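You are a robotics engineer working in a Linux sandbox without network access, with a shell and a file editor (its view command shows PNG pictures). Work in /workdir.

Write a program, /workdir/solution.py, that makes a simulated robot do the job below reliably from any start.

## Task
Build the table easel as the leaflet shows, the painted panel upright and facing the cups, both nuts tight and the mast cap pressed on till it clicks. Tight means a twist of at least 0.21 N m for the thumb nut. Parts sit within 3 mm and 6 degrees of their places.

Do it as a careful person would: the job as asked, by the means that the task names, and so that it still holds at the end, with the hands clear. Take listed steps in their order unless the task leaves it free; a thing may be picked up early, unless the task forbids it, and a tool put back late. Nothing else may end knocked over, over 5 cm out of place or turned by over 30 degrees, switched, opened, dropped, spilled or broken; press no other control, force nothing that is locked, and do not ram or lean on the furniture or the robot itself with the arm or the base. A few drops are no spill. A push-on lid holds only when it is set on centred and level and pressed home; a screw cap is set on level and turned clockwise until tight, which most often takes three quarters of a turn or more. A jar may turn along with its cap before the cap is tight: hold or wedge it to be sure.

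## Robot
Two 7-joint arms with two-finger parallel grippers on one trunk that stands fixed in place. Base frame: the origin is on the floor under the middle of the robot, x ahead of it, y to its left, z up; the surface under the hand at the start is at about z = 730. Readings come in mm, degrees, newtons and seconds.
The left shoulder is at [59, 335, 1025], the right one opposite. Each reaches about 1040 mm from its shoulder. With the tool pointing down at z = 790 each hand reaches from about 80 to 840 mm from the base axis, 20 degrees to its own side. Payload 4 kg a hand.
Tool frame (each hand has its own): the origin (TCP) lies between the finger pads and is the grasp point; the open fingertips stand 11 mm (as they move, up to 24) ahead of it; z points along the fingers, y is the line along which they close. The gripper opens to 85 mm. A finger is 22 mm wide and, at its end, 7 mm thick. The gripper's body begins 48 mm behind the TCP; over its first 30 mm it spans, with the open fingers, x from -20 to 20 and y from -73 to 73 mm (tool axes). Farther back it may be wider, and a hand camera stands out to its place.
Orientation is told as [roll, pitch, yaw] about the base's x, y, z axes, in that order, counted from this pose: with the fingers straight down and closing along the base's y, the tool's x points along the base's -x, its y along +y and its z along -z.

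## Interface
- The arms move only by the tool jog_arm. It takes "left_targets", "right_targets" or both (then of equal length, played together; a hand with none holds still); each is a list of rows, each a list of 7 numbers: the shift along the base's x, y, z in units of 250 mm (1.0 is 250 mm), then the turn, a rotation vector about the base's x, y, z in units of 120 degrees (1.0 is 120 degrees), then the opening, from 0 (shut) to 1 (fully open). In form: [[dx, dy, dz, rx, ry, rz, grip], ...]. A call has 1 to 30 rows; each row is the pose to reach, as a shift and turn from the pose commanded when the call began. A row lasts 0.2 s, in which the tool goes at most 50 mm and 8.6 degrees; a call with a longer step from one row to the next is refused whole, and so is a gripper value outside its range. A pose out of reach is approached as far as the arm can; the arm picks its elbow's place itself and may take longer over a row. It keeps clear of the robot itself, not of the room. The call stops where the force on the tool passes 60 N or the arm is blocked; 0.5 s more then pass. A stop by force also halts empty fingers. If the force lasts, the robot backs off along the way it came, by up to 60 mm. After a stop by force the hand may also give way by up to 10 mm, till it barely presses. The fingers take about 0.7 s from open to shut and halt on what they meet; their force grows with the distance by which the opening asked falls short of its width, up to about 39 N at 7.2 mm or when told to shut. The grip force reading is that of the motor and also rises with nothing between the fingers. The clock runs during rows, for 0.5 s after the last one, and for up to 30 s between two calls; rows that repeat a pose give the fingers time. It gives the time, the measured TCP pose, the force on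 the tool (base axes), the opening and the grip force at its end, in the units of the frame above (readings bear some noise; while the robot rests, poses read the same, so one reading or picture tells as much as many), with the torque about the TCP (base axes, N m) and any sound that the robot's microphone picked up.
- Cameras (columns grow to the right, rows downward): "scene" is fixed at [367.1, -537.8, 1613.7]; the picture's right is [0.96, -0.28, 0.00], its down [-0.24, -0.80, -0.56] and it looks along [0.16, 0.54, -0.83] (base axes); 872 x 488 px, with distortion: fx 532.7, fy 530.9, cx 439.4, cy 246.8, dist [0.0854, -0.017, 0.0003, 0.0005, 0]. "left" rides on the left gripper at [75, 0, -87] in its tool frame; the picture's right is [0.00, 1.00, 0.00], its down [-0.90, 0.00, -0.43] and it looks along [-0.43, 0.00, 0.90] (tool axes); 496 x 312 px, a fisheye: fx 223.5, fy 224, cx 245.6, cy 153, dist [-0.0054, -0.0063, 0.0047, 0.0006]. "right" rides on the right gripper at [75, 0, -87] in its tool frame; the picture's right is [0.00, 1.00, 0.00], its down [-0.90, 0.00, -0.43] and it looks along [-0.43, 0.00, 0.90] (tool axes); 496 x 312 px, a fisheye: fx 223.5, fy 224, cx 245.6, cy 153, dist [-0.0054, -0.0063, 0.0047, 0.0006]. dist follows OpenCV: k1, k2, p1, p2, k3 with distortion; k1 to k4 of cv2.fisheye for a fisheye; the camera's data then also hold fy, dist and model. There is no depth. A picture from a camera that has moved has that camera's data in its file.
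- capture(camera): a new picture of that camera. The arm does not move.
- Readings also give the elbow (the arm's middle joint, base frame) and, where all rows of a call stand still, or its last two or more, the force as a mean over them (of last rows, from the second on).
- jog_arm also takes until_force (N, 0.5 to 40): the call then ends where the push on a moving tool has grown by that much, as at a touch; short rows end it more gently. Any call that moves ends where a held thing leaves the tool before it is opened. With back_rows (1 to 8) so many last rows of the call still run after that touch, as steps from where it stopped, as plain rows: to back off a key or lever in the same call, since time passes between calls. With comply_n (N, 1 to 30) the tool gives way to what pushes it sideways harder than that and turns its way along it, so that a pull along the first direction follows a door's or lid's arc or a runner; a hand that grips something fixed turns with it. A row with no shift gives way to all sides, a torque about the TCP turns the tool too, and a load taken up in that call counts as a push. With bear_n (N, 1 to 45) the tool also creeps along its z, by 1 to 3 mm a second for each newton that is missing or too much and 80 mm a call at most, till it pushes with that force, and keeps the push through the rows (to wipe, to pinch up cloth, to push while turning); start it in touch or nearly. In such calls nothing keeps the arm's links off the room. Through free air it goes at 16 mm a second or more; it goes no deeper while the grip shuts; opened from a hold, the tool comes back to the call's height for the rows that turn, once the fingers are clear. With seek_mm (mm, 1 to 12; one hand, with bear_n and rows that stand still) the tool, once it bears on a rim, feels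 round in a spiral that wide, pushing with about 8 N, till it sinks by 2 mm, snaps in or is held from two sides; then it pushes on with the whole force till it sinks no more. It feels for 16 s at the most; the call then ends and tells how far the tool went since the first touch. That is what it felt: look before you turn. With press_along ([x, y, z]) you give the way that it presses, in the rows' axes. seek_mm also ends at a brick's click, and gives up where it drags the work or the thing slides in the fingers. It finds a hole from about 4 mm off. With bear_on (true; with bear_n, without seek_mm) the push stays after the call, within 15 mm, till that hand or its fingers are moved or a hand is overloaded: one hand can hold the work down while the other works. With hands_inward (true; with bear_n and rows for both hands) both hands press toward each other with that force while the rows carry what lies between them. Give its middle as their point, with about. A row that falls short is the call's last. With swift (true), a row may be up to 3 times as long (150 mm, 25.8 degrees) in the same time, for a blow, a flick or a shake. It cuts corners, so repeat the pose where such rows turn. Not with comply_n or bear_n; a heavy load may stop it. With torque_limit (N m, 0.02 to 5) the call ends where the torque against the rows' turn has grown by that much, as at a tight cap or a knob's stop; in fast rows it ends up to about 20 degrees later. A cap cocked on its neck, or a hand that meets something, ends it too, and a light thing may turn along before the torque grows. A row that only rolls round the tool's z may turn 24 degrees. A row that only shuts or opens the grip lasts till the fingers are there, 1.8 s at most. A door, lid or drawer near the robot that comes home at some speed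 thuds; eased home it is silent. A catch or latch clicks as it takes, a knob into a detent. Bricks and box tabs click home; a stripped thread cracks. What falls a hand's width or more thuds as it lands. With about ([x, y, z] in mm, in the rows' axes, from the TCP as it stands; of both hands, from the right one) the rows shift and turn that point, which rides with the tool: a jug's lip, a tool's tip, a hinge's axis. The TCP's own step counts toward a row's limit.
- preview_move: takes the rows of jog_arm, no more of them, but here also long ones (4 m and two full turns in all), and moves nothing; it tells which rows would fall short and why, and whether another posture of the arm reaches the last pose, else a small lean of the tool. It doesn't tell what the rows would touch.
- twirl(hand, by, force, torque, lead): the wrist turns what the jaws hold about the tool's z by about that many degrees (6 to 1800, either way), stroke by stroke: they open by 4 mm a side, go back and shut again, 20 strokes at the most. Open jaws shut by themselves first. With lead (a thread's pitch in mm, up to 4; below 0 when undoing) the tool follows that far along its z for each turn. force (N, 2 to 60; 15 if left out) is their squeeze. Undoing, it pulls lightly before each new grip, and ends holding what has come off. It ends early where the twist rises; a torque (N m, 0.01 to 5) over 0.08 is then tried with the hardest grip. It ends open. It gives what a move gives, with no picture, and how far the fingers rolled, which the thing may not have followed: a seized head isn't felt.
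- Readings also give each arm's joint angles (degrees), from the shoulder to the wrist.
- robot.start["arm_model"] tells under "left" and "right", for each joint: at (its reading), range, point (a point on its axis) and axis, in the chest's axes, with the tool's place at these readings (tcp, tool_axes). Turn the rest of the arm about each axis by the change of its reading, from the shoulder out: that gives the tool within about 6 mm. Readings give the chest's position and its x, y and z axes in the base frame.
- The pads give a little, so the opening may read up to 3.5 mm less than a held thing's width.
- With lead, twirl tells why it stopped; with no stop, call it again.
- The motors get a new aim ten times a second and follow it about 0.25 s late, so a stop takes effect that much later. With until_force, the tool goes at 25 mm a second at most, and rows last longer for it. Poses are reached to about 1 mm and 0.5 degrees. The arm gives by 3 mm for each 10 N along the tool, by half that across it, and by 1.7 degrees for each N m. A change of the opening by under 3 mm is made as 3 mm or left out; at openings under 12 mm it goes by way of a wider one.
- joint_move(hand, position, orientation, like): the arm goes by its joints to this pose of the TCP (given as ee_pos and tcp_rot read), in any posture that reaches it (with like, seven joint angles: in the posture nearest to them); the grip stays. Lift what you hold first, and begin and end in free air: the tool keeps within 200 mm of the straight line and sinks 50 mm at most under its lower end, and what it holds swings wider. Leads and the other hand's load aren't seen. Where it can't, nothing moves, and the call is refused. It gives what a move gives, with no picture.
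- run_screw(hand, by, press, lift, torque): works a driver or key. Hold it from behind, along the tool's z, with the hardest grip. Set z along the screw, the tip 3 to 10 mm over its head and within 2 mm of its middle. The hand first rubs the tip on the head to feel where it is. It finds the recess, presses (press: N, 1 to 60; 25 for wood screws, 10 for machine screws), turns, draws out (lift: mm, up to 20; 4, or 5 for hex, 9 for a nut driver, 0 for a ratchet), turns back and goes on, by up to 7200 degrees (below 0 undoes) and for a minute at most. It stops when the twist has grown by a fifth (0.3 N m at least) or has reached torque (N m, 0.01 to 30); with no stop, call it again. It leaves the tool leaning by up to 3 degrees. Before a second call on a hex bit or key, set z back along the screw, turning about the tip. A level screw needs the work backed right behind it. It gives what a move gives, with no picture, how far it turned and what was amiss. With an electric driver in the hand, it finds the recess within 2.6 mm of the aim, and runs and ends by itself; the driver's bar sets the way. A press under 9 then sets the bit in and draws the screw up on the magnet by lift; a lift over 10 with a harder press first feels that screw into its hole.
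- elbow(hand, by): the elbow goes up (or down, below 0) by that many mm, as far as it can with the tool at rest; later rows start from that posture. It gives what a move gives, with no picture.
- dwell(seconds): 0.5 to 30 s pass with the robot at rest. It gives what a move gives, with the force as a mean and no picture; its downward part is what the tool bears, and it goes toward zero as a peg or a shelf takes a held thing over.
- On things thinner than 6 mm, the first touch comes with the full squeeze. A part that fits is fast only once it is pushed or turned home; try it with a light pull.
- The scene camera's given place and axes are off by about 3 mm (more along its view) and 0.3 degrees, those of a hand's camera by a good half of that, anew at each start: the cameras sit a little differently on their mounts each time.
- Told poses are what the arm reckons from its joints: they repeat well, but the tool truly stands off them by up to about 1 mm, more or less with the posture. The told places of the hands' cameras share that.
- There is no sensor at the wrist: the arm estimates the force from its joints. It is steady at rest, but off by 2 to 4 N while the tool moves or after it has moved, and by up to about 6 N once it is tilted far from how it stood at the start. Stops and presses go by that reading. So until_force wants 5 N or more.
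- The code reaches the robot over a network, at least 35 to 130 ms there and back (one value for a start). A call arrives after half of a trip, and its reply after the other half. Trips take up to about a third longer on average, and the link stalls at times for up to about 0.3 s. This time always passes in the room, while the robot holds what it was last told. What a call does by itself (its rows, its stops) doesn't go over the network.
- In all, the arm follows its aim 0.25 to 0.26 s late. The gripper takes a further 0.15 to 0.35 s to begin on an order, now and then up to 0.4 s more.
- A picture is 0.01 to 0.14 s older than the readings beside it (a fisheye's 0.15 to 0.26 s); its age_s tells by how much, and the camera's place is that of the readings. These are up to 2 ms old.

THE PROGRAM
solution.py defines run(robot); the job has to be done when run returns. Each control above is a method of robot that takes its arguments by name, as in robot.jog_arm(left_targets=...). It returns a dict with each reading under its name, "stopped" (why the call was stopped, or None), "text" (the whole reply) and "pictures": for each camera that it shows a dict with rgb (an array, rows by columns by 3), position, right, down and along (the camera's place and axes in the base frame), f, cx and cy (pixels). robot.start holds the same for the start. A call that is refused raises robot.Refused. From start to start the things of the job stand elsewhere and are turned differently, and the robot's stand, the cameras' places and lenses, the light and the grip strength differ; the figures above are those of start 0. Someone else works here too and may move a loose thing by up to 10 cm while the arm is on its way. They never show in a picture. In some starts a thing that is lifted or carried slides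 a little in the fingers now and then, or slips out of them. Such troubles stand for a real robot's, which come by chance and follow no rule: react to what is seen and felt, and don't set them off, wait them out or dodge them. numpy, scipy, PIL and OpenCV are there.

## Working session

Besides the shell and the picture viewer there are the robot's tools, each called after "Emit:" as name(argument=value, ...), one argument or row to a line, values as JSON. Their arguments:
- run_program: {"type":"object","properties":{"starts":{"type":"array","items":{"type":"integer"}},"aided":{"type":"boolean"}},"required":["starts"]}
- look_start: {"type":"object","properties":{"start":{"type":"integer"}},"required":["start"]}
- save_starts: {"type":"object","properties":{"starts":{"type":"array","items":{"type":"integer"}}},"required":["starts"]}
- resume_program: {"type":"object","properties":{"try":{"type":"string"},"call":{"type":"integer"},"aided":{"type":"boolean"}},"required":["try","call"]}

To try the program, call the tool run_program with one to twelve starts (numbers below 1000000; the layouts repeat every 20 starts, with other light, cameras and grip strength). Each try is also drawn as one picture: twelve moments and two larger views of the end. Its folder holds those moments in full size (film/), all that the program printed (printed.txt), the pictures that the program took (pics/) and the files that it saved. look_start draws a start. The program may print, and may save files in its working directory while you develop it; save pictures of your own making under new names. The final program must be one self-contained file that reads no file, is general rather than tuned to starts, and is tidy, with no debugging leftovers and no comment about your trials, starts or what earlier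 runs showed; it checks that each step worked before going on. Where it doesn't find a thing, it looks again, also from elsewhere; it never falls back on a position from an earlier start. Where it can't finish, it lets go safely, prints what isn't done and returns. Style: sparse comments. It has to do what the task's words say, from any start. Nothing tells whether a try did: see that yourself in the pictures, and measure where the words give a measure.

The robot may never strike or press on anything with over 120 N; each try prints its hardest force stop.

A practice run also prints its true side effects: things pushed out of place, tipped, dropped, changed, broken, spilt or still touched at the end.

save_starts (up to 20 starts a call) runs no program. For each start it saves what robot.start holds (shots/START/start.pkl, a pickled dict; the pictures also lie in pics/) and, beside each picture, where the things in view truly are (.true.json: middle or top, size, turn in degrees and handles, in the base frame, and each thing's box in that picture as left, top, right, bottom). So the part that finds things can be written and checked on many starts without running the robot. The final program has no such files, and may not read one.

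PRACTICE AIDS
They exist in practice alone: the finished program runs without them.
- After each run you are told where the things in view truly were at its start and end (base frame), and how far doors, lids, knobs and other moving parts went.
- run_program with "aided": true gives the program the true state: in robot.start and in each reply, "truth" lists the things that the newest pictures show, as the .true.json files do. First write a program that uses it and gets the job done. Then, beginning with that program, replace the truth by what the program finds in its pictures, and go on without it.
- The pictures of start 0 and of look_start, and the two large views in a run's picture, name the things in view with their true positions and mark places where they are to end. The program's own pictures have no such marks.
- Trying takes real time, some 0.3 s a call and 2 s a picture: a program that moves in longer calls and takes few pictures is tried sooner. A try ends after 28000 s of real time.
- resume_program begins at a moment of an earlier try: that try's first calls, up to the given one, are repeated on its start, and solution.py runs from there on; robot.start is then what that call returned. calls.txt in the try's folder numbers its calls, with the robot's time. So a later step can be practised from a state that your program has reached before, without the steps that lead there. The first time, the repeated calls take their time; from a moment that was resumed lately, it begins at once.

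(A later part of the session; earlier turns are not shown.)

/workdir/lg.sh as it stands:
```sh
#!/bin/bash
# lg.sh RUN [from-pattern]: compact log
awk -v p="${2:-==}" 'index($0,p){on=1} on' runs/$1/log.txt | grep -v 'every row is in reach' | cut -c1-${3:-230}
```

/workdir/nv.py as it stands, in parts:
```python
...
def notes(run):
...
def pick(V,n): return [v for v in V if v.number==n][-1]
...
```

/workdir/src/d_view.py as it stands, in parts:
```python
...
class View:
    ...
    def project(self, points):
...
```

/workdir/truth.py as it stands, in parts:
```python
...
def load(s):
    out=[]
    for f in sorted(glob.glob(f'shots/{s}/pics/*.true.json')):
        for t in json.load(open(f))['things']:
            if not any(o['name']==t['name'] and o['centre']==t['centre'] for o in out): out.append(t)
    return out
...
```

```bash
cd /workdir && for s in 5 11 19; do echo "#### $s"; ./lg.sh 021_start$s "('cup', -1" 200; done
```

```text
#### 5
== ('cup', -1) t=917.0 cpu=67 mem=193
923 inspect #[122] cup m0.72 e[ 0.4  0.3 -0.1] t0/0
plan ('cup', -1) right w38 [ 0.  0. 18.] c8.7 (z[ 0.3  0.1 -1. ] x[-0.9 -0.2 -0.3] s414) (z[ 0.2  0.1 -1. ] x[-0.8 -0.5 -0.3] s471) (52, 52)
931 take #[123] cup m0.72 e[ 0.8  1.  -0.1] t0/0 [ 0.4  0.7  0.   0.2 -0.1  0. ]
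   grip 37.5 38 [ 0.59 -0.02  0.09  0.07  0.26 -0.  ]
941 sight #[125] cup m0.57 e[0.3 1.1 0.4] t0/0 base m0.71 hold [-0.5 -0.1 -0.1  0.1 -0.5 -0. ] site [ 0.6  1.1  0.2  0.   0.  -0. ]
942 sight #[126] cup m0.62 e[ 0.5  1.3 -0.1] t0/1 base m0.73 hold [ 0.1 -0.  -0.   0.1  0.2 -0. ] site [ 0.1  0.1 -0.2  0.  -0.   0. ]
   home False left 0.4 off [0.6 0.3 0. ] [2.  1.  3.6] [0.09 0.22 0.03]
949 done #[127] cup m0.76 e[ 0.1  0.5 -0.2] t0/0 [-0.4 -0.4 -0.2  0.2 -0.   0.1]
== ('cup', 1) t=948.9 cpu=73 mem=193
960 inspect #[128] cup m0.84 e[ 0.5  0.4 -0.1] t0/0
plan ('cup', 1) right w38 [ 0.  0. 18.] c8.7 (z[ 0.2  0.1 -1. ] x[-0.9 -0.3 -0.3] s354) (z[ 0.2  0.1 -1. ] x[-0.8 -0.5 -0.3] s522) (52, 52)
967 take #[129] cup m0.71 e[ 0.4  0.8 -0.2] t0/0 [-0.2  0.4 -0.   0.1 -0.1  0. ]
   grip 38.1 38 [-0.18 -0.01 -0.01  0.1  -0.35  0.22]
976 sight #[131] cup m0.56 e[ 0.5  0.6 -0.4] t1/0 base m0.55 hold [-0.6 -0.  -0.2 -0.1 -0.4  0. ] site [ 0.2 -0.6  0.2  0.   0.  -0.1]
978 sight #[132] cup m0.59 e[ 0.9 -0.   0. ] t0/0 base m0.51 hold [ 0.1 -0.1 -0.   0.1  0.2 -0. ] site [ 0.1 -0.   0.   0.   0.  -0. ]
   home False left 2.7 off [1.1 0.8 0. ] [1.9 0.5 5.6] [-0.04  0.28  0.03]
   home False left 2.7 off [1.1 0.8 0. ] [1.8 0.3 5.1] [-0.02  0.3   0.03]
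   moved cup 21 120 312 4 [ 3.5  2.5  0.  -2.2  2.   0. ]
987 done #[133] cup m0.66 e[ 2.3  1.3 -2. ] t3/6 [ 3.5  2.5  0.  -2.2  2.   0.1]
998 faced #[134] panel m0.72 e[-3.   0.4  0.7] t3/2 ledge m0.67 e[-2.5  0.5 -0. ] t0/1 [-1.85 -1.38  0.76]
   unwound right [112. -29. 110.  78.  27.  92. 122.] [-43.  19. -28.  75.   9.  87. 136.] 7.6s (0.43588989435404907, 0.3743054840253042)
   nudged left 4.0 [-1.9 -0.6 -0.2] [-0.2  -0.64  0.07]
1034 faced #[136] panel m0.68 e[-0.8  0.4  0.7] t1/1 ledge m0.68 e[-1.8  0.7  0.4] t0/1 [-0.19  0.55  0.43]
   moved washer 14 34 135 0 [-2.9  3.4 -0.4 -0.1 -0.2  0. ]
1047 review #[137, 138] base m0.49 upright m0.00 e[0.7 0.3 0. ] t0/0 upright m0.47 e[-1.5  0.7  0. ] t0/0 peg m0.00 e[ 1.9 -0.6  1.1] t90/91 peg m0.00 e[0.2 0.1 1.1] t90/91 ledge m0.73 e[-1.2  0.2  0.
   shown washer 61 165
END 1055.7 []
#### 11
== ('cup', -1) t=937.7 cpu=64 mem=173
   unwound left [ -4.  18.  30.  77.  -9.  88. 153.] [-43.  20. -28.  75.   9.  88. 136.] 3.4s (0.19999999999998863, 0.31622772989256615)
952 inspect #[112] cup m0.70 e[ 0.2 -0.5 -0.2] t0/0
plan ('cup', -1) right w38 [ 0.  0. 18.] c7.3 (z[ 0.1  0.  -1. ] x[-1.  -0.3 -0.1] s271) (z[ 0.1  0.1 -1. ] x[-0.9 -0.5 -0.1] s482) (52, 52)
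962 take #[113] cup m0.73 e[ 1.  -0.1 -0.1] t0/0 [ 0.8  0.4  0.1  0.2 -0.1  0. ]
   grip 38.0 38 [-0.49  0.26 -0.12 -0.12  0.03 -0.17]
970 sight #[115] cup m0.55 e[0.6 0.7 0.1] t1/0 base m0.65 hold [-0.  -0.1  0.2  0.1 -0.6 -0. ] site [ 0.2 -0.3 -0.   0.  -0.   0.1]
972 sight #[116] cup m0.58 e[ 0.3 -0.4 -0. ] t0/1 base m0.52 hold [ 0.1  0.   0.  -0.1  0.1  0. ] site [-0.   0.3  0.   0.  -0.   0. ]
   home False left 2.1 off [1.  0.6 0. ] [ 0.4 -0.4  6.8] [ 0.03  0.05 -0.18]
   moved cup 62 147 311 2 [ 3.1  1.6  0.  -1.6  1.8  0. ]
979 done #[117] cup m0.70 e[ 2.  -0.1 -2.2] t2/6 [ 2.5  1.4 -0.1 -1.6  1.8 -0. ]
== ('cup', 1) t=979.0 cpu=65 mem=173
   unwound right [ -2.  18.  33.  77. -10.  88. 154.] [-44.  20. -28.  75.   9.  88. 136.] 3.5s (0.36055512754635477, 0.19999999999616758)
plan ('cup', 1) right w38 [ 0.  0. 18.] c8.7 (z[ 0.3  0.  -1. ] x[-1.  -0.  -0.3] s336) (z[ 0.2  0.1 -1. ] x[-0.8 -0.5 -0.3] s486) (52, 52)
999 take #[118] cup m0.71 e[-0.5 -0.8 -0.2] t0/0 [-0.2 -0.7 -0.1  0.1 -0.1 -0. ]
   grip 38.0 38 [-0.48 -0.47 -0.18  0.05 -0.14  0.04]
1009 sight #[120] cup m0.54 e[ 1.   0.5 -0.4] t1/0 base m0.50 hold [-0.4 -0.  -0.1 -0.1 -0.4  0. ] site [ 0.5 -0.3  0.2  0.   0.   0.1]
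1010 sight #[121] cup m0.59 e[-0.  -0.2  0.3] t0/0 base m0.47 hold [ 0.  -0.  -0.  -0.   0.1  0. ] site [-0.  -0.  -0.1  0.   0.   0.1]
   home True left 3.6 off [0.8 0.5 0. ] [-0.9 -0.6  2.2] [ 0.   -0.38 -0.08]
   moved cup 92 125 312 7 [ 3.3  2.7  0.  -3.3  1.   0. ]
1017 done #[122] cup m0.68 e[ 2.1  1.  -2.2] t3/7 [ 2.7  3.1 -0.  -3.3  1.   0.1]
1020 faced #[123] panel m0.76 e[-0.5 -1.4  0.8] t3/2 ledge m0.75 e[-0.8 -0.9  0.3] t0/1 [-1.99 -0.8   0.54]
   unwound right [111. -32. 104.  77.  31.  94. 118.] [-43.  20. -28.  75.   9.  87. 136.] 7.5s (0.2999999999999545, 0.09999999999291025)
   miss [-0.04 -0.07 -0.21  0.64 -0.07  0.22]
   nudged left 4.2 [ 1.7 -0.2 -0.1] [-0.24  0.13  0.03]
1056 faced #[125] panel m0.73 e[-1.4 -0.3  0.6] t1/1 ledge m0.75 e[-1.6 -0.8  0.1] t0/1 [0.06 0.13 0.64]
1070 review #[126, 127] base m0.62 upright m0.00 e[ 1.3 -1.3 -0.1] t0/0 upright m0.55 e[ 0.6 -1.1  0. ] t0/0 peg m0.00 e[ 2.5 -0.8  1. ] t90/90 peg m0.00 e[ 1.6 -0.5  1. ] t90/90 ledge m0.78 e[-0.4  0
END 1078.9 []
#### 19
== ('cup', -1) t=945.2 cpu=68 mem=180
plan ('cup', -1) left w38 [ 0.  0. 18.] c7.3 (z[ 0.1 -0.1 -1. ] x[-0.7  0.7 -0.1] s405) (z[ 0.1 -0.1 -1. ] x[-0.9  0.5 -0.1] s438) (52, 52)
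949 take #[115] cup m0.68 e[-0.2 -0.1 -0.1] t0/0 [ 0.2 -0.5  0.   0.  -0.1 -0. ]
   grip 34.4 38 [-0.16 -0.26  0.13 -0.08 -0.37 -0.06]
956 sight #[117] cup m0.00 e[ 56.9 163.8  48.6] t0/0 base m0.80 hold [-0.3  0.1 -0.4 -0.1  0.1  0. ] site [-0.1  0.2 -0.  -0.   0.  -0. ]
   slip? 0.22 0.04 [-4.4  2.5  1.6 -0.3 -1.2 -0. ]
   moved cup -9 36 187 1 [-4.2  2.4  2.  -0.2 -1.2 -0. ]
958 sight #[118] cup m0.00 e[ 51.5 166.7  36.1] t1/0 base m0.72 hold [ 4.5  0.1 -2.2 -0.4 -1.2  0.1] site [ 0.1  0.1  0.  -0.   0.   0. ]
   home False left 1.5 off [ 0.4 -0.5  0. ] [-1.4  0.   3.7] [ 0.4  -0.35  0.13]
965 done #[119] cup m0.00 e[ 56.8 164.6  18. ] t0/0 [ 0.5  0.2  0.1  0.  -0.   0. ]
975 again #[120] cup m0.05 e[ 56.7 165.6  17.7] t0/0
   moved cup -40 -5 320 2 [-1.7 -5.6 -0.2  0.3  0.1  0. ]
980 again #[121] cup m0.00 e[ 54.1 159.1  17.4] t0/0
cup (0.57, 0.89, 423, -44, 758, 0, True)
987 recover #[122, 123] cup m0.42 e[-0.4  0.6 -0.1] t0/0
1000 inspect #[124, 125] cup m0.74 e[ 0.1  0.1 -0. ] t0/0
plan ('cup', -1) left w38 [ 0.  0. 18.] c7.3 (z[ 0.1 -0.1 -1. ] x[-0.7  0.7 -0.1] s488) (z[ 0.1 -0.1 -1. ] x[-0.9  0.5 -0.1] s438) (52, 52)
1003 take #[126] cup m0.71 e[-0.1 -0.2 -0. ] t0/0 [-0.3 -0.2 -0.   0.  -0.2  0. ]
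   grip 38.0 38 [-0.09 -0.17  0.21  0.14 -0.22 -0.08]
   miss [ 1.08 -1.21 -0.38 -0.2  -0.09  0.12]
1011 sight #[128] cup m0.59 e[ 1.6 -0.5 -0.3] t0/0 base m0.79 hold [-0.5  0.1 -0.2  0.  -0.2 -0. ] site [ 0.5  0.7  0.2 -0.   0.   0.1]
1013 sight #[129] cup m0.56 e[ 1.2 -0.6  0.4] t0/1 base m0.77 hold [ 0.1 -0.   0.   0.   0.1 -0. ] site [-0.1  0.1 -0.1 -0.   0.   0. ]
   miss [-1.01  0.65 -0.07  0.23  0.16  0.06]
   home False left 2.7 off [ 0.7 -0.3  0. ] [ 2.1 -2.6  6.5] [0.58 0.17 0.26]
   home False left 2.7 off [ 0.8 -0.3  0. ] [ 1.7 -2.3  6.4] [0.58 0.18 0.27]
   moved cup 53 118 313 4 [ 2.9 -2.   0.1  1.7  0.7 -0. ]
1022 done #[130] cup m0.63 e[ 2.2 -1.7 -2.1] t2/6 [ 2.7 -2.2  0.1  1.7  0.7  0.1]
== ('cup', 1) t=1022.2 cpu=79 mem=192
1036 inspect #[131] cup m0.81 e[ 0.5 -0.6  0.1] t2/0
plan ('cup', 1) right w38 [ 0.  0. 18.] c8.7 (z[ 0.2  0.1 -1. ] x[-0.8 -0.5 -0.2] s277) (z[ 0.2  0.2 -1. ] x[-0.7 -0.7 -0.3] s594) (52, 52)
1046 take #[132] cup m0.75 e[ 0.8 -0.2  0.1] t0/0 [0.3 0.4 0.  2.2 0.1 0. ]
   grip 38.0 38 [ 0.38  0.1   0.2  -0.06 -0.18  0.21]
1057 sight #[134] cup m0.46 e[0.5 0.4 1. ] t1/0 base m0.61 e[ 0.3  0.3 -0. ] t0/0 hold [-0.7 -0.  -0.2 -0.  -0.6  0. ] site [ 0.3 -0.   0.  -0.   0.  -0.3]
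1058 sight #[135] cup m0.54 e[1.1 0.4 1. ] t0/1 base m0.60 e[ 0.5  0.6 -0. ] t0/0 hold [ 0.2 -0.1 -0.   0.2  0.4 -0. ] site [ 0.1  0.3  0.  -0.  -0.   0.1]
   miss [-0.4   0.19 -1.49 -0.01 -0.01  0.1 ]
   home False left 0.8 off [0.1 0.1 0. ] [-1.2  0.3  4. ] [-0.05 -0.19  0.09]
1066 done #[136] cup m0.78 e[ 0.4  1.  -0.1] t0/0 [ 0.1  0.5  0.   0.1 -0.1  0. ]
   miss [-0.35  0.65  1.39  0.24 -0.21 -0.07]
1068 faced #[137] panel m0.80 e[0.2 0.  0.9] t3/2 ledge m0.73 e[-0.7 -0.5  0.2] t0/1 [-1.5   1.61  0.75]
   nudged left 4.0 [-0.9 -0.9 -0.5] [ 0.47 -0.46 -0.04]
1098 faced #[139] panel m0.76 e[ 0.3 -0.5  0.7] t1/1 ledge m0.78 e[-1.  -0.4  0.2] t0/1 [-0.02  1.01  0.51]
   moved washer 3 21 51 1 [-2.2  2.1 -0.1 -0.  -0.1  0. ]
   moved clamp 91 151 408 8 [ 0.7 -0.6  0.  -0.1  3.6  1.3]
1111 review #[140, 141] base m0.73 upright m0.19 e[ 0.1 -0.2  0. ] t0/0 upright m0.35 e[ 0.3 -1.   0. ] t0/0 peg m0.00 e[1.2 0.  1. ] t90/90 peg m0.00 e[1.2 0.  1. ] t90/91 ledge m0.72 e[-0.7 -0.7  0.
   shown washer 29 60
END 1120.4 []
```

```bash
cd /workdir && python3 - <<'E'
from nv import *
ims=[]
for run,ns in (('021_start5',(128,132,133,134)),('021_start11',(117,122))):
    V=notes(run)
    for n in ns:
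        v=pick(V,n)
        cups=[t for t in v.things if t.kind=='cup']
        c=[t for t in v.focus if t.kind=='cup'] or cups
        uv=v.project(np.array([t.middle for t in c])).mean(0)
        x,y=uv.astype(int); r=60 if len(c)==1 else 90
        im=cv2.copyMakeBorder(v.rgb,200,200,200,200,0)[y+200-r:y+200+r,x+200-r:x+200+r]
        ims.append(cv2.resize(im,(480,480),interpolation=cv2.INTER_CUBIC))
        print(run,n,[ (q['name'],q['centre'],q['tilt'],q.get('size')) for q in v.truth if 'cup' in q['name']])
im=np.vstack([np.hstack(ims[:3]),np.hstack(ims[3:])])
cv2.imwrite('tmp/a.png',im[...,::-1])
E
```

```text
021_start5 128 [('white water cup', [490.0, -325.0, 759.0], 0, [38.0, 38.0, 34.0]), ('white water cup', [480.0, 19.0, 777.0], 0, [38.0, 38.0, 34.0])]
021_start5 132 [('white water cup', [479.0, 91.0, 794.0], 0, [38.0, 38.0, 34.0]), ('white water cup', [480.0, 19.0, 777.0], 0, [38.0, 38.0, 34.0])]
021_start5 133 [('white water cup', [481.0, 92.0, 779.0], 6, [38.0, 38.0, 34.0]), ('white water cup', [480.0, 19.0, 777.0], 0, [38.0, 38.0, 34.0])]
021_start5 134 [('white water cup', [481.0, 92.0, 779.0], 6, [38.0, 38.0, 34.0]), ('white water cup', [480.0, 19.0, 777.0], 0, [38.0, 38.0, 34.0])]
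021_start11 117 [('white water cup', [481.0, -30.0, 779.0], 6, [38.0, 38.0, 34.0]), ('white water cup', [476.0, -355.0, 759.0], 0, [38.0, 38.0, 34.0])]
021_start11 122 [('white water cup', [481.0, -30.0, 779.0], 6, [38.0, 38.0, 34.0]), ('white water cup', [481.0, 42.0, 779.0], 7, [38.0, 38.0, 34.0])]
```

View /workdir/tmp/a.png

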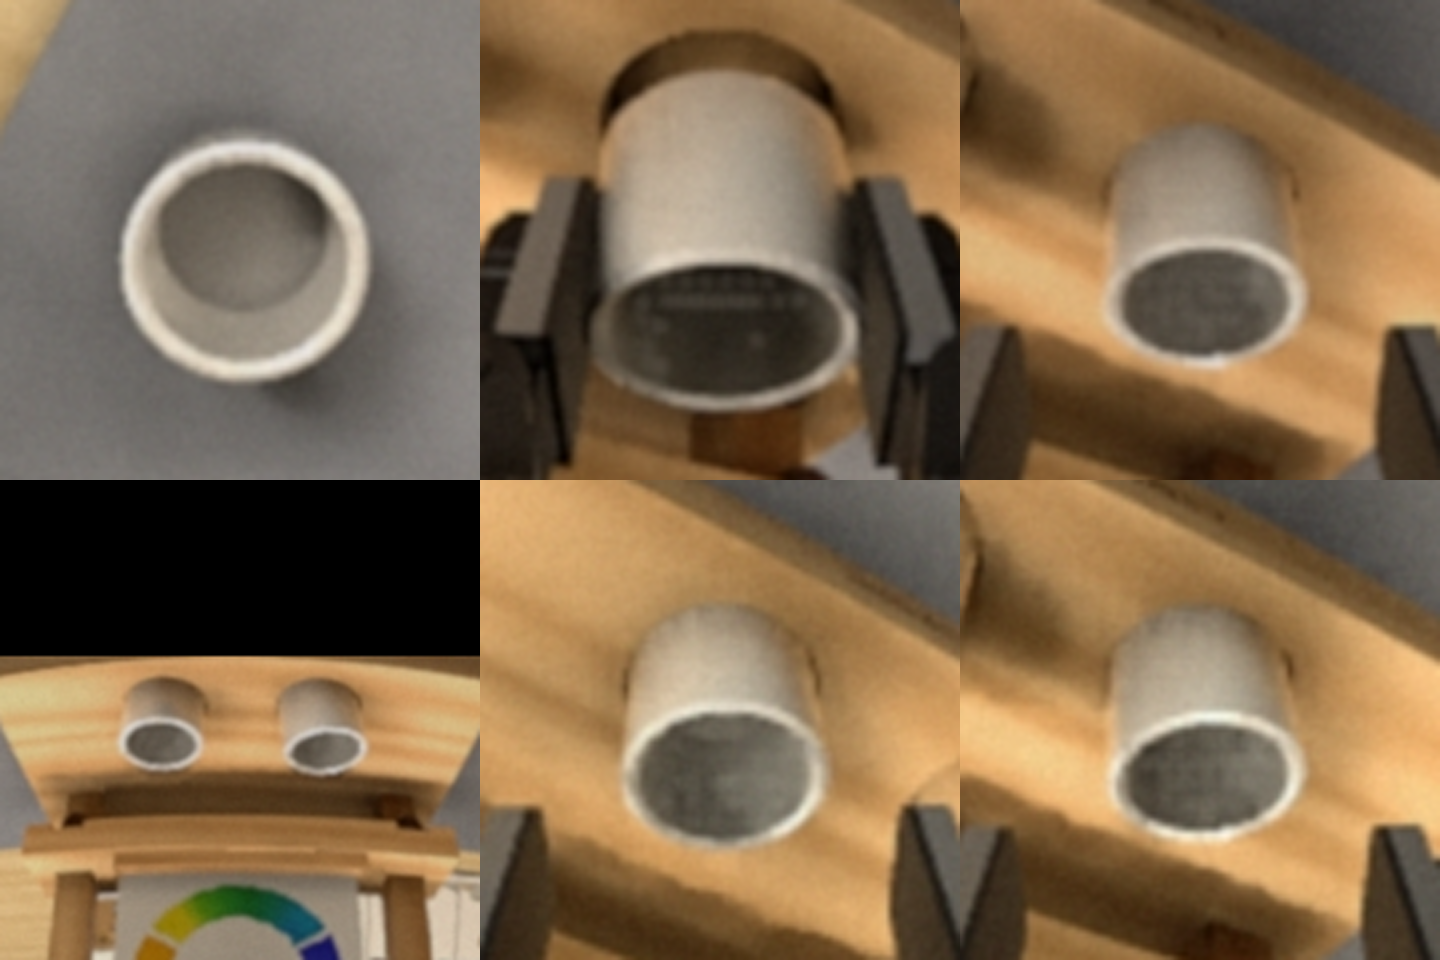

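```bash
cd /workdir && for d in runs/019_* runs/020_* runs/021_*; do awk -v d=$d '/^==/{on=($0~/cup/)} on&&/plan/{p=$4 " " $8 $9 $10 $11} on&&/sight/{s=$5 " " $6 $7 $8 $9} on&&/home|caught/{h=h "|" $2 " " $4 " " $6 $7 $8 $9} on&&/done/{gsub(/ +/," "); print substr(d,6), p, s, h, "=>", $6 $7 $8 $9 $10; h=""}' $d/log.txt; done
```

```text
020_start0 right 0.18.]c8.7(z[ m0.65 e[-0.51.0.5]t0/1 |False 0.2 [0.20.20.] => e[-0.6-0.1-0.1]t0/0[-0.3
020_start0 right 0.18.]c8.7(z[ m0.60 e[0.60.20.3]t0/1 |True 5.2 [0.8-0.20.|True 5.2 [-0.20.5-0.]|True 5.0 [0.20.10.]|True 4.9 [1.51.30.]|True 5.1 [1.90.60.]|True 5.2 [0.21.20.]|True 5.1 [2.4-0.50.|True 4.7 [0.61.50.]|True 5.2 [1.3-0.50.|True 5.1 [1.62.20.]|True 5.2 [-0.7-0.6-0.]|True 5.1 [-1.30.1-0.]|True 4.9 [1.73.70.]|False 5.0 [2.6-1.50.|True 5.1 [-1.30.4-0.]|True 4.8 [2.42.30.]|True 5.1 [1.2-1.70.|True 5.3 [-0.52.40.]|True 4.9 [2.80.40.]|True 5.0 [0.1-1.7-0.|False 0.7 [0.30.10.] => e[0.8-0.7-0.1]t0/0
020_start1 right 0.18.]c8.7(z[ m0.61 e[0.70.80.4]t0/1 |False 0.2 [0.40.20.] => e[0.9-0.1-0.]
020_start1 right 0.18.]c8.7(z[ m0.65 e[0.70.31.3]t12/14 |False 3.5 [1.1.0.][0.9|False 4.2 [1.51.60.]|True 3.7 [1.0.80.]|True 4.4 [0.71.80.]|False 2.7 [1.21.40.]|False 2.6 [1.21.50.]|False 4.6 [1.91.60.]|False 3.3 [1.91.60.]|False 5.5 [0.60.50.]|False 1.9 [1.81.0.] => e[0.2-0.60.1]t0/0
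020_start14 right 0.18.]c8.7(z[ m0.58 e[0.80.20.7]t0/0 |False 0.2 [0.0.4-0. => e[0.5-0.-0.1]t0/0
020_start14 right 0.18.]c8.7(z[ m0.64 e[0.-0.30.6] |True 4.5 [0.5-0.30.|False 0.8 [1.20.70.] => e[0.3-0.6-0.]
020_start3 right 0.18.]c8.7(z[ m0.66 e[0.20.30.2]t1/1 |True 3.6 [0.70.6-0.|False 3.7 [1.40.6-0.|False 0.2 [0.91.5-0. => e[-0.20.40.2]t0/0[0.8
020_start3 left 0.18.]c8.7(z[ m0.66 e[0.10.30.7]t0/1 |False 0.5 [0.80.4-0. => e[-0.50.-0.1]t0/0[-0.5
020_start8 left 0.18.]c7.3(z[ m0.56 e[1.5-1.-0.4] |False -0.1 [0.8-0.70. => e[0.2-0.6-0.1]t0/0
020_start8 right 0.18.]c8.7(z[ m0.60 e[0.90.80.3]t0/0 |False 0.6 [0.3-0.10. => e[0.60.1-0.2]t0/0
020_start9 right 0.18.]c7.3(z[ m0.56 e[0.90.0.4]t0/0 |False 0.1 [-0.2-0.20.] => e[0.3-0.-0.1]t0/0
020_start9 right 0.18.]c8.6(z[ m0.56 e[0.0.51.1]t1/0 |False 1.6 [0.50.5-0. => e[0.90.40.2]t0/0[
021_start10 right 0.18.]c8.7(z[-0.1 m0.59 e[0.20.31.1]t0/1 |True 1.3 [0.10.3-0. => e[0.4-0.-0.]
021_start10 right 0.18.]c8.6(z[ m0.50 e[-0.20.10.9]t1/1 |False 1.0 [0.20.6-0. => e[0.2-0.0.]
021_start11 right 0.18.]c7.3(z[ m0.58 e[0.3-0.4-0. |False 2.1 [1.0.60.] => e[2.-0.1-2.2]t2/6
021_start11 right 0.18.]c8.7(z[ m0.59 e[-0.-0.20.3]t0/0 |True 3.6 [0.80.50.] => e[2.11.-2.2]t3/7
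021_start19 left 0.18.]c7.3(z[ m0.00 e[51.5166.736.1] |False 1.5 [0.4-0.50. => e[56.8164.618.]
021_start19 left 0.18.]c7.3(z[ m0.56 e[1.2-0.60.4] |False 2.7 [0.7-0.30.|False 2.7 [0.8-0.30. => e[2.2-1.7-2.1]t2/6
021_start19 right 0.18.]c8.7(z[ m0.54 e[1.10.41.] |False 0.8 [0.10.10.] => e[0.41.-0.1]t0/0
021_start4 right 0.18.]c8.7(z[ m0.67 e[0.50.7-0. |False 0.1 [1.1-0.0. => e[0.50.5-0.1]t0/0
021_start4 right 0.18.]c8.7(z[ m0.60 e[-0.8-0.20.7]t0/1 |False 0.8 [-0.20.2-0.] => e[0.-0.-0.]t0/0
021_start5 right 0.18.]c8.7(z[ m0.62 e[0.51.3-0.1] |False 0.4 [0.60.30.] => e[0.10.5-0.2]t0/0
021_start5 right 0.18.]c8.7(z[ m0.59 e[0.9-0.0. |False 2.7 [1.10.80.]|False 2.7 [1.10.80.] => e[2.31.3-2.]
```

```bash
cd /workdir && ./lg.sh 020_start0 "('cup', 1" 170 | grep -v sight | head -40; ./lg.sh 020_start1 "('cup', 1" 170 | head -30
```

```text
== ('cup', 1) t=871.9 cpu=64 mem=176
886 inspect #[109] cup m0.48 e[ 7.5 -0.1 -8.8] t2/0
plan ('cup', 1) right w38 [ 0.  0. 18.] c8.7 (z[ 0.3  0.2 -1. ] x[-0.8 -0.5 -0.3] s656) (z[ 0.2  0.1 -1. ] x[-0.8 -0.5 -0.3] s592) (52, 52)
   moved cup 75 190 372 8 [ 0.7  3.8  0.2 -0.9  0.4 -0.2]
888 take #[110] cup m0.42 e[ 8.2  3.7 -8.6] t2/0 [ 0.7  3.8  0.2 -0.9  0.4 -0.2]
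   grip 37.6 38 [ 0.24 -0.62  0.23  0.06  0.29 -0.03]
   miss [-0.96  0.18 -0.97  0.06  0.29 -0.03]
   slip? 0.56 0.14 [-2.7 -1.5  5.7 -1.9  3.2  0. ]
   moved cup 56 95 257 11 [-2.7 -1.5  5.7 -1.9  3.2  0. ]
   slip? 0.86 0.18 [-2.1 -1.2  1.3  1.6 -2.7 -0. ]
   home True left 5.2 off [ 0.8 -0.2  0. ] [ 0.2  0.5 -1.4] [-0.03  0.11 -0.04]
   miss [ 1.52  0.06 -0.19  0.12  0.05  0.14]
   home True left 5.2 off [-0.2  0.5 -0. ] [ 1.3  0.7 -0.4] [-0.12  0.32 -0.04]
   miss [ 0.97  0.31  0.67  0.28 -0.36  0.14]
   home True left 5.0 off [0.2 0.1 0. ] [0.7 0.  0.4] [-0.06  0.25 -0.06]
   miss [ 0.64  1.12 -0.13  0.23 -0.27  0.14]
   home True left 4.9 off [1.5 1.3 0. ] [0.4 0.  0.3] [-0.13  0.24 -0.02]
   home True left 5.1 off [1.9 0.6 0. ] [-0.4  0.   0.3] [-0.14  0.07 -0.05]
   miss [ 0.91  0.78 -0.12  0.21 -0.67  0.17]
   home True left 5.2 off [0.2 1.2 0. ] [ 0.4 -0.8  1.2] [0.04 0.18 0.04]
   miss [ 1.23  1.2  -0.02  0.21 -0.67  0.17]
   home True left 5.1 off [ 2.4 -0.5  0. ] [-0.1 -0.7  1.1] [ 0.03  0.14 -0.03]
   home True left 4.7 off [0.6 1.5 0. ] [-0.9  0.   0.7] [-0.12  0.05  0.05]
   miss [ 1.53 -0.2  -0.33 -0.15  0.2   0.19]
   home True left 5.2 off [ 1.3 -0.5  0. ] [-0.4  0.3  0.6] [-0.11  0.05 -0.17]
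   miss [ 0.95  0.77 -0.33  0.27 -0.14  0.15]
   home True left 5.1 off [1.6 2.2 0. ] [-0.5  0.6  1.2] [-0.24  0.11 -0.08]
   miss [ 1.42  0.87 -0.23  0.27 -0.14  0.15]
   home True left 5.2 off [-0.7 -0.6 -0. ] [ 0.6 -0.3  0.4] [-0.03  0.17 -0.05]
   home True left 5.1 off [-1.3  0.1 -0. ] [ 0.7 -0.7  0. ] [-0.01  0.32 -0.01]
   home True left 4.9 off [1.7 3.7 0. ] [ 0.3 -1.  -0.3] [0.22 0.09 0.08]
   miss [ 1.01  1.99 -0.31  0.42 -0.15  0.11]
   home False left 5.0 off [ 2.6 -1.5  0. ] [ 1.1 -0.9  5.9] [ 0.    0.17 -0.02]
   home True left 5.1 off [-1.3  0.4 -0. ] [ 0.6 -0.9  1.2] [0.08 0.32 0.09]
   home True left 4.8 off [2.4 2.3 0. ] [-0.2 -0.8  0.8] [ 0.02  0.07 -0.05]
   miss [ 0.49  0.96 -0.84  0.17 -0.01  0.18]
   home True left 5.1 off [ 1.2 -1.7  0. ] [-0.6  0.2  2.6] [-0.07  0.23 -0.05]
   home True left 5.3 off [-0.5  2.4  0. ] [-1.  -0.7  0.7] [-0.08  0.05  0.03]
   miss [ 0.85  1.42  0.02  0.22 -0.32  0.19]
   home True left 4.9 off [2.8 0.4 0. ] [-1.2 -1.4  0.5] [ 0.05 -0.01 -0.09]
== ('cup', 1) t=952.5 cpu=63 mem=180
964 inspect #[115] cup m0.76 e[ 1.2  0.4 -0.2] t0/0
plan ('cup', 1) right w38 [ 0.  0. 18.] c8.7 (z[ 0.3  0.1 -1. ] x[-0.9 -0.2 -0.3] s423) (z[ 0.2  0.2 -1. ] x[-0.7 -0.7 -0.3] s555) (52, 52)
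971 take #[116] cup m0.72 e[ 1.   0.6 -0.2] t0/0 [-0.2  0.2 -0.1  0.2 -0.1  0. ]
   grip 37.4 38 [ 0.25 -0.    0.11  0.01  0.14 -0.23]
982 sight #[118] cup m0.51 e[1.  0.3 0.3] t1/0 base m0.41 hold [-0.4 -0.1 -0.1  0.2 -0.5 -0. ] site [-0.5 -0.2 -0.1  0.  -0.  -0.1]
983 sight #[119] cup m0.62 e[1.  0.  0.1] t0/1 base m0.46 hold [ 0.2 -0.1 -0.   0.   0.4 -0. ] site [ 0.1  0.   0.1  0.  -0.   0. ]
   home False left 3.5 off [1. 1. 0.] [0.9 1.9 5.4] [-0.09 -0.1   0.17]
   home False left 4.2 off [1.5 1.6 0. ] [1.4 2.8 5.7] [-0.02 -0.09  0.22]
   slip? 0.32 0.38 [ 0.1  0.1  1.  -6.4  6.7  0. ]
   moved cup 43 87 290 0 [ 0.3  0.2  1.2 -6.5  6.4  0. ]
996 sight #[120] cup m0.63 e[0.7 0.7 0.9] t9/10 base m0.53 hold [ 2.2  0.1 -1.8 -0.1  9.3  0. ] site [ 0.1  0.2  0.   0.  -0.   0. ]
   home True left 3.7 off [1.  0.8 0. ] [-0.2  0.7  0.4] [ 0.01 -0.03  0.2 ]
   home True left 4.4 off [0.7 1.8 0. ] [-0.1  0.6  0.4] [ 0.08 -0.03  0.2 ]
   miss [ 1.51  1.28 -0.54  0.46 -0.03 -0.19]
   home False left 2.7 off [1.2 1.4 0. ] [0.4 2.  5.3] [-0.19  0.06  0.19]
   home False left 2.6 off [1.2 1.5 0. ] [0.3 2.1 5. ] [-0.22  0.06  0.19]
1015 sight #[121] cup m0.49 e[1.4 0.9 0.2] t1/5 base m0.48 hold [ 0.2 -0.1 -0.1  0.1  0.8 -0. ] site [-0.1 -0.2 -0.1  0.  -0.   0. ]
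   home False left 4.6 off [1.9 1.6 0. ] [2.4 2.6 6. ] [-0.03 -0.02  0.21]
   home False left 3.3 off [1.9 1.6 0. ] [2.6 2.1 7. ] [-0.14  0.18  0.22]
   home False left 5.5 off [0.6 0.5 0. ] [0.4 1.2 9. ] [-0.13 -0.1   0.26]
   slip? 0.23 0.48 [-0.4 -0.3  1.3 -8.4  8.3  0.1]
   moved cup 7 76 246 1 [-0.3 -0.3  1.3 -9.1  8.8  0.1]
1033 sight #[122] cup m0.65 e[0.7 0.3 1.3] t12/14 base m0.52 hold [ 2.9  0.  -3.2  0.  11.8 -0. ] site [-0.  -0.3  0.   0.  -0.   0.1]
   home False left 1.9 off [1.8 1.  0. ] [-1.5  0.4  5.3] [-0.25  0.01  0.1 ]
1041 done #[123] cup m0.54 e[ 0.2 -0.6  0.1] t0/0 [ 1.2  0.1  0.2 -0.1  0.1 -0.1]
   unwound right [ -5.  18.  29.  76.  -9.  88. 153.] [-43.  20. -28.  75.   9.  88. 136.] 3.4s (0.7280109889280377, 0.24502017006331692)
   moved washer -4 11 82 2 [-2.6  0.2 -0.1  0.1 -0.   0. ]
   moved clamp 172 255 644 11 [ 0.6 -0.2  0.  -0.1  3.3 -0.4]
1065 review #[124, 125] base m0.81 upright m0.45 e[ 0.6  0.3 -0.1] t0/0 upright m0.51 e[1.5 0.4 0.1] t0/0 peg m0.00 e[ 1.2 -0.7  1. ] t90/91 peg m0.00 e[ 1.8 -0.4  1.1] t
```

```bash
cd /workdir && ./lg.sh 021_start7 "('panel" 260 | head -42
```

```text
== ('panel', 0) t=882.4 cpu=54 mem=190
plan ('panel', 0) right w4 [  0. -36. 138.] c14.6 (z[ 0.1  0.5 -0.9] x[ 0.  -0.9 -0.5] s636) (z[-0.   0.5 -0.9] x[ 0.1 -0.9 -0.5] s682) (18, 18)
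   moved panel 41 226 440 2 [-2.2  1.4 -0.   0.2 -1.3  0.1]
894 take #[98] panel m0.84 e[-0.8  1.7  1.1] t5/5 [-2.2  1.4 -0.   0.2 -1.3  0.1]
   grip 3.8 4 [-0.1  -0.72 -0.   -0.07 -0.04  0.33]
917 watch #[100] panel m0.68 e[-1.   0.6  1.1] t0/0 ledge m0.75 e[0.  0.4 0.4] t0/1 [ 0.5 -1.3  0.6  0.  -0.3 -0.4]
   slip? 0.74 0.62 [-0.3  7.7  2.1  9.8  0.6 -0. ]
927 sight #[101] panel m0.84 e[-1.1  1.6  0.2] t0/0 ledge m0.72 e[0.2 1.1 0.5] t0/1 hold [ 0.  -0.4  0.3  0.1 -0.2 -0.1] site [ 0.2  0.7  0.   0.   0.  -0. ]
929 sight #[102] panel m0.68 e[-1.7  1.5  0.4] t0/0 ledge m0.78 e[0.5 1.  0.4] t0/1 hold [-0.1  1.  -0.  -0.4 -0.   0.2] site [ 0.2  0.  -0.1 -0.   0.  -0.1]
   home False left 0.1 off [ 0.1 -0.5  0. ] [-0.7  0.1  2.8] [ 0.06  0.15 -0.05]
   moved panel -6 216 365 10 [-3.9  1.5  0.1 -0.3 -3.4  0. ]
939 done #[103] panel m0.84 e[-0.9  4.1  0.6] t3/3 [-3.9  2.   0.2 -0.3 -3.4  0.1]
== ('clamp', 0) t=939.0 cpu=57 mem=190
Traceback (most recent call last):
  File "solution.py", line 2107, in persist
    if action(self.examined(thing)):
              ~~~~~~~~~~~~~^^^^^^^
  File "solution.py", line 2097, in examined
    self.inspect(thing, 1 if thing.T[2, 2] > .98 and not thing.fallen else 2)
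    ~~~~~~~~~~~~^^^^^^^^^^^^^^^^^^^^^^^^^^^^^^^^^^^^^^^^^^^^^^^^^^^^^^^^^^^^^
  File "solution.py", line 1554, in inspect
    raise Astray
<run_path>.Astray

During handling of the above exception, another exception occurred:

Traceback (most recent call last):
  File "<string>", line 25, in _build
  File "solution.py", line 2401, in build
    self.fit(step)
    ~~~~~~~~^^^^^^
  File "<string>", line 21, in _fit
  File "solution.py", line 2152, in fit
    self.persist(attempt, choose)
    ~~~~~~~~~~~~^^^^^^^^^^^^^^^^^
  File "solution.py", line 2114, in persist
    self.recover(thing)
    ~~~~~~~~~~~~^^^^^^^
  File "solution.py", line 1573, in recover
    for found in search(chart, thing.kind, 1, others, thing.fallen):
                 ~~~~~~^^^^^^^^^^^^^^^^^^^^^^^^^^^^^^^^^^^^^^^^^^^^
  File "solution.py", line 914, in search
```

```bash
cd /workdir && cat dev.py; ls runs/021_start7 runs/021_start7/pics | tail -22; tail -8 runs/021_start7/calls.txt | cut -c1-200; python3 - <<'E'
import pickle,numpy as np
np.set_printoptions(precision=1,suppress=True)
S=[]
with open('/workdir/runs/021_start7/states.pkl','rb') as f:
    while True:
        try: S.append(pickle.load(f))
        except EOFError: break
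k,st=S[-1]; print(k)
for t in st['things']: print(t[0],t[1][:3,3],t[1][:3,2],t[2:])
E
```

```text
import glob,pickle,sys,time,os
os.environ.setdefault('OPENBLAS_NUM_THREADS','1')
exec(''.join(open(f).read() for f in sorted(glob.glob('/workdir/src/*.py'))))
np.set_printoptions(precision=2,suppress=True,linewidth=190)
CAM=pose(EYE,np.array([[0,1,0],[-.9037,0,-.4281],[-.4281,0,.9037]]).T)
def views_of(path):
    P=pickle.load(open(path,'rb')); M={'left':Mount(),'right':Mount()}; out=[]; fs={}
    names=sorted(glob.glob(os.path.dirname(path)+'/pics/*.png'))[-len(P):]
    for c,name in zip(P,names+[None]*99):
        if c['model']!='fisheye': out.append(None); continue
        if 'hands' in c: h=c['cam']; p,R,w=c['hands'][h]; tool=pose(p,R)
        else:
            h='left' if 'left' in name else 'right'; w=85
            tool=pose(c['position'],np.array([c[k] for k in ('right','down','along')]).T)@inv(CAM)
        v=View(c,tool,w,M[h]); v.truth=c.get('truth'); v.hand=h; v.hands=c.get('hands'); out.append(v)
    return out
def survey(n): return views_of(glob.glob(f'/workdir/runs/01[23]_start{n}/pics.pkl')[0])
def draw(view,things,s=4,crop=None,others=None,pad=15,size=None):
    uv=np.concatenate([view.project(place(t.T,t.shape.hull)) for t in (crop or things)])
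    x0,y0=np.maximum(uv.min(0)-pad,0).astype(int); x1,y1=np.minimum(uv.max(0)+pad,[496,312]).astype(int)
    if x1<=x0+3 or y1<=y0+3: return np.zeros((8,8,3),np.uint8)
    if size: s=size/max(x1-x0,y1-y0)
    im=cv2.resize(view.rgb[y0:y1,x0:x1],None,fx=s,fy=s,interpolation=cv2.INTER_CUBIC)
    for t in things:
        p,a,r,_=t.outline(view,things if others is None else others)
        for q,k in zip(view.project(place(t.T,p)),r):
            u,v=((q-[x0,y0]+.5)*s-.5).round().astype(int); im[max(v,0):max(v+2,0),max(u,0):max(u+2,0)]=(0,0,255) if k else (0,160,0)
    return im
def sheet(ims,out='tmp/a.png',width=1700):
    rows=[[]]
    for i in ims:
        if sum(j.shape[1]+4 for j in rows[-1])+i.shape[1]>width and rows[-1]: rows.append([])
        rows[-1].append(i)
    rs=[]
    for r in rows:
        h=max(i.shape[0] for i in r); rs.append(np.hstack([np.pad(i,((0,h-i.shape[0]),(0,4),(0,0))) for i in r]))
    w=max(r.shape[1] for r in rs)
    cv2.imwrite('/workdir/'+out,np.vstack([np.pad(r,((0,4),(0,w-r.shape[1]),(0,0))) for r in rs])[...,::-1])
def at(kind,c,R=np.eye(3)): return Thing(kind,pose(np.array(c,float)-R@SHAPES[kind].middle,R))
def kit(O):
    O=np.array(O,float); L=rot(Y*90)
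    return [Thing('base',pose(O+[610,55,768])),at('upright',O+[552,240,752],L),at('upright',O+[552,296,752],L),at('mast',O+[462,427,749],L),
      at('peg',O+[503,-125,750],L),at('peg',O+[503,-177,750],L),at('peg',O+[487,-229,750],L.T),at('washer',O+[415,-135,752]),at('washer',O+[415,-185,752])]
def origin(v): return np.array(min([t for t in v.truth if 'upright' in t['name']],key=lambda t:t['centre'][1])['centre'])-[552,240,752]
def table(thing,views,others,least=6):
    """mean residual (mm) per straight edge or circle"""
    acc={}
    for v in views:
        p,a,r,_=thing.outline(v,others)
        if not len(p): continue
        f,s,k=v.edges(place(thing.T,p),a@thing.T[:3,:3].T,2.5)
        E=thing.shape.edges
        for q,n,ff,ss,kk in zip(p,a,f,s,k):
            if ss<6 or kk<1.0: continue
            d=norm(E[:,0]-q); i=d.argmin()
            if d[i]>1e-6: key='sil z%d'%(round(q[2]/12)*12); acc.setdefault(key,[]).append(ff/kk); continue
            e=E[i]; m=e[1] if abs(e[1]@n)>abs(e[2]@n) else e[2]; o=e[2] if m is e[1] else e[1]
            if abs(m@n)<.85: continue
            if np.abs(m).max()>.9999: j=np.abs(m).argmax(); key='%s=%g(%s)'%('xyz'[j],round(q[j],1),'+' if m[j]>0 else '-'); acc.setdefault(key,[]).append(ff/kk/n[j])
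            else: key='round %s'%np.round(q@np.abs(e[2]),1)+('o' if not thing.shape.cuts.__len__() or np.abs(thing.shape.cuts.distance(q[None])).min()>.01 else 'i'); acc.setdefault(key,[]).append(ff/kk/(m@n))
    print(thing.kind,'  '.join('%s:%+.2f/%d'%(k,np.median(x),len(x)) for k,x in sorted(acc.items()) if len(x)>=least))
def world(n):
    V=survey(n); T,M=pickle.load(open('/workdir/tmp/things%d.pkl'%n,'rb'))
    V[0].mount.error,V[1].mount.error=M
    return V,[Thing(*t) for t in T],origin(V[0])
def truths(V,name):
    return list({tuple(t['centre']):t for v in V for t in v.truth if name in t['name']}.values())
521_left.json
521_left.png
524_left.json
524_left.png
526_left.json
526_left.png
534_left.json
534_left.png
541_right.json
541_right.png
545_right.json
545_right.png
553_left.json
553_left.png
557_right.json
557_right.png
559_right.json
559_right.png
566_right.json
566_right.png
573_left.json
573_left.png
516 939.7 s preview_move
517 944.3 s jog_arm
518 946.3 s jog_arm
519 946.5 s preview_move
520 949.0 s jog_arm
521 949.1 s capture
522 950.7 s preview_move
523 953.1 s jog_arm
('clamp', 0)
mat [589.9 104.8 741.9] [0. 0. 1.] (False, False)
base [668.6 107.8 768. ] [-0.  0.  1.] (False, False)
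leaflet [803.1 161.3 730.5] [0.5 0.  0.9] (False, False)
panel [647.6 107.7 813.7] [-0.1  0.   1. ] (True, False)
ledge [668.4 108.  803.5] [0. 0. 1.] (True, False)
upright [674.9  18.5 768.1] [-0.  0.  1.] (True, False)
upright [662.5 197.6 768.1] [0. 0. 1.] (True, False)
rail [668.1 107.3 914.2] [ 0. -0.  1.] (True, False)
mast [668.5 107.4 936. ] [ 0. -0.  1.] (True, False)
clamp [653.9 496.8 749.8] [ 0.2 -0.   1. ] (False, False)
peg [651.9 197.4 800. ] [1.  0.1 0. ] (True, False)
peg [681.  108.2 927.3] [-1.  -0.1  0. ] (True, False)
peg [665.2  17.2 800.1] [1.  0.1 0. ] (True, False)
cap [525.9 609.3 740.8] [ 0.2 -1.   0. ] (False, False)
nut [674.7  19.  940.1] [-0. -0.  1.] (True, False)
nut [662.3 198.1 940.1] [0. 0. 1.] (True, False)
washer [674.6  18.5 936. ] [-0. -0.  1.] (True, False)
washer [661.9 197.  936. ] [-0. -0.  1.] (True, False)
cup [ 430.9 -291.9  742.3] [-0.  0.  1.] (False, False)
cup [ 689.4 -303.7  742. ] [-0. -0.  1.] (False, False)
block [621.2 476.  741.9] [-0. -0.  1.] (False, False)
feet [ 702.9 -195.   742. ] [0. 0. 1.] (False, False)
cradle [ 563.3 -126.9  742. ] [0. 0. 1.] (False, False)
cradle [ 527.1 -179.   742. ] [-0.  0.  1.] (False, False)
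cradle [563.2 -74.9 742. ] [0. 0. 1.] (False, False)
bar [465.2 -85.3 742. ] [0. 0. 1.] (False, False)
bar [ 465.3 -135.1  742. ] [0. 0. 1.] (False, False)
```

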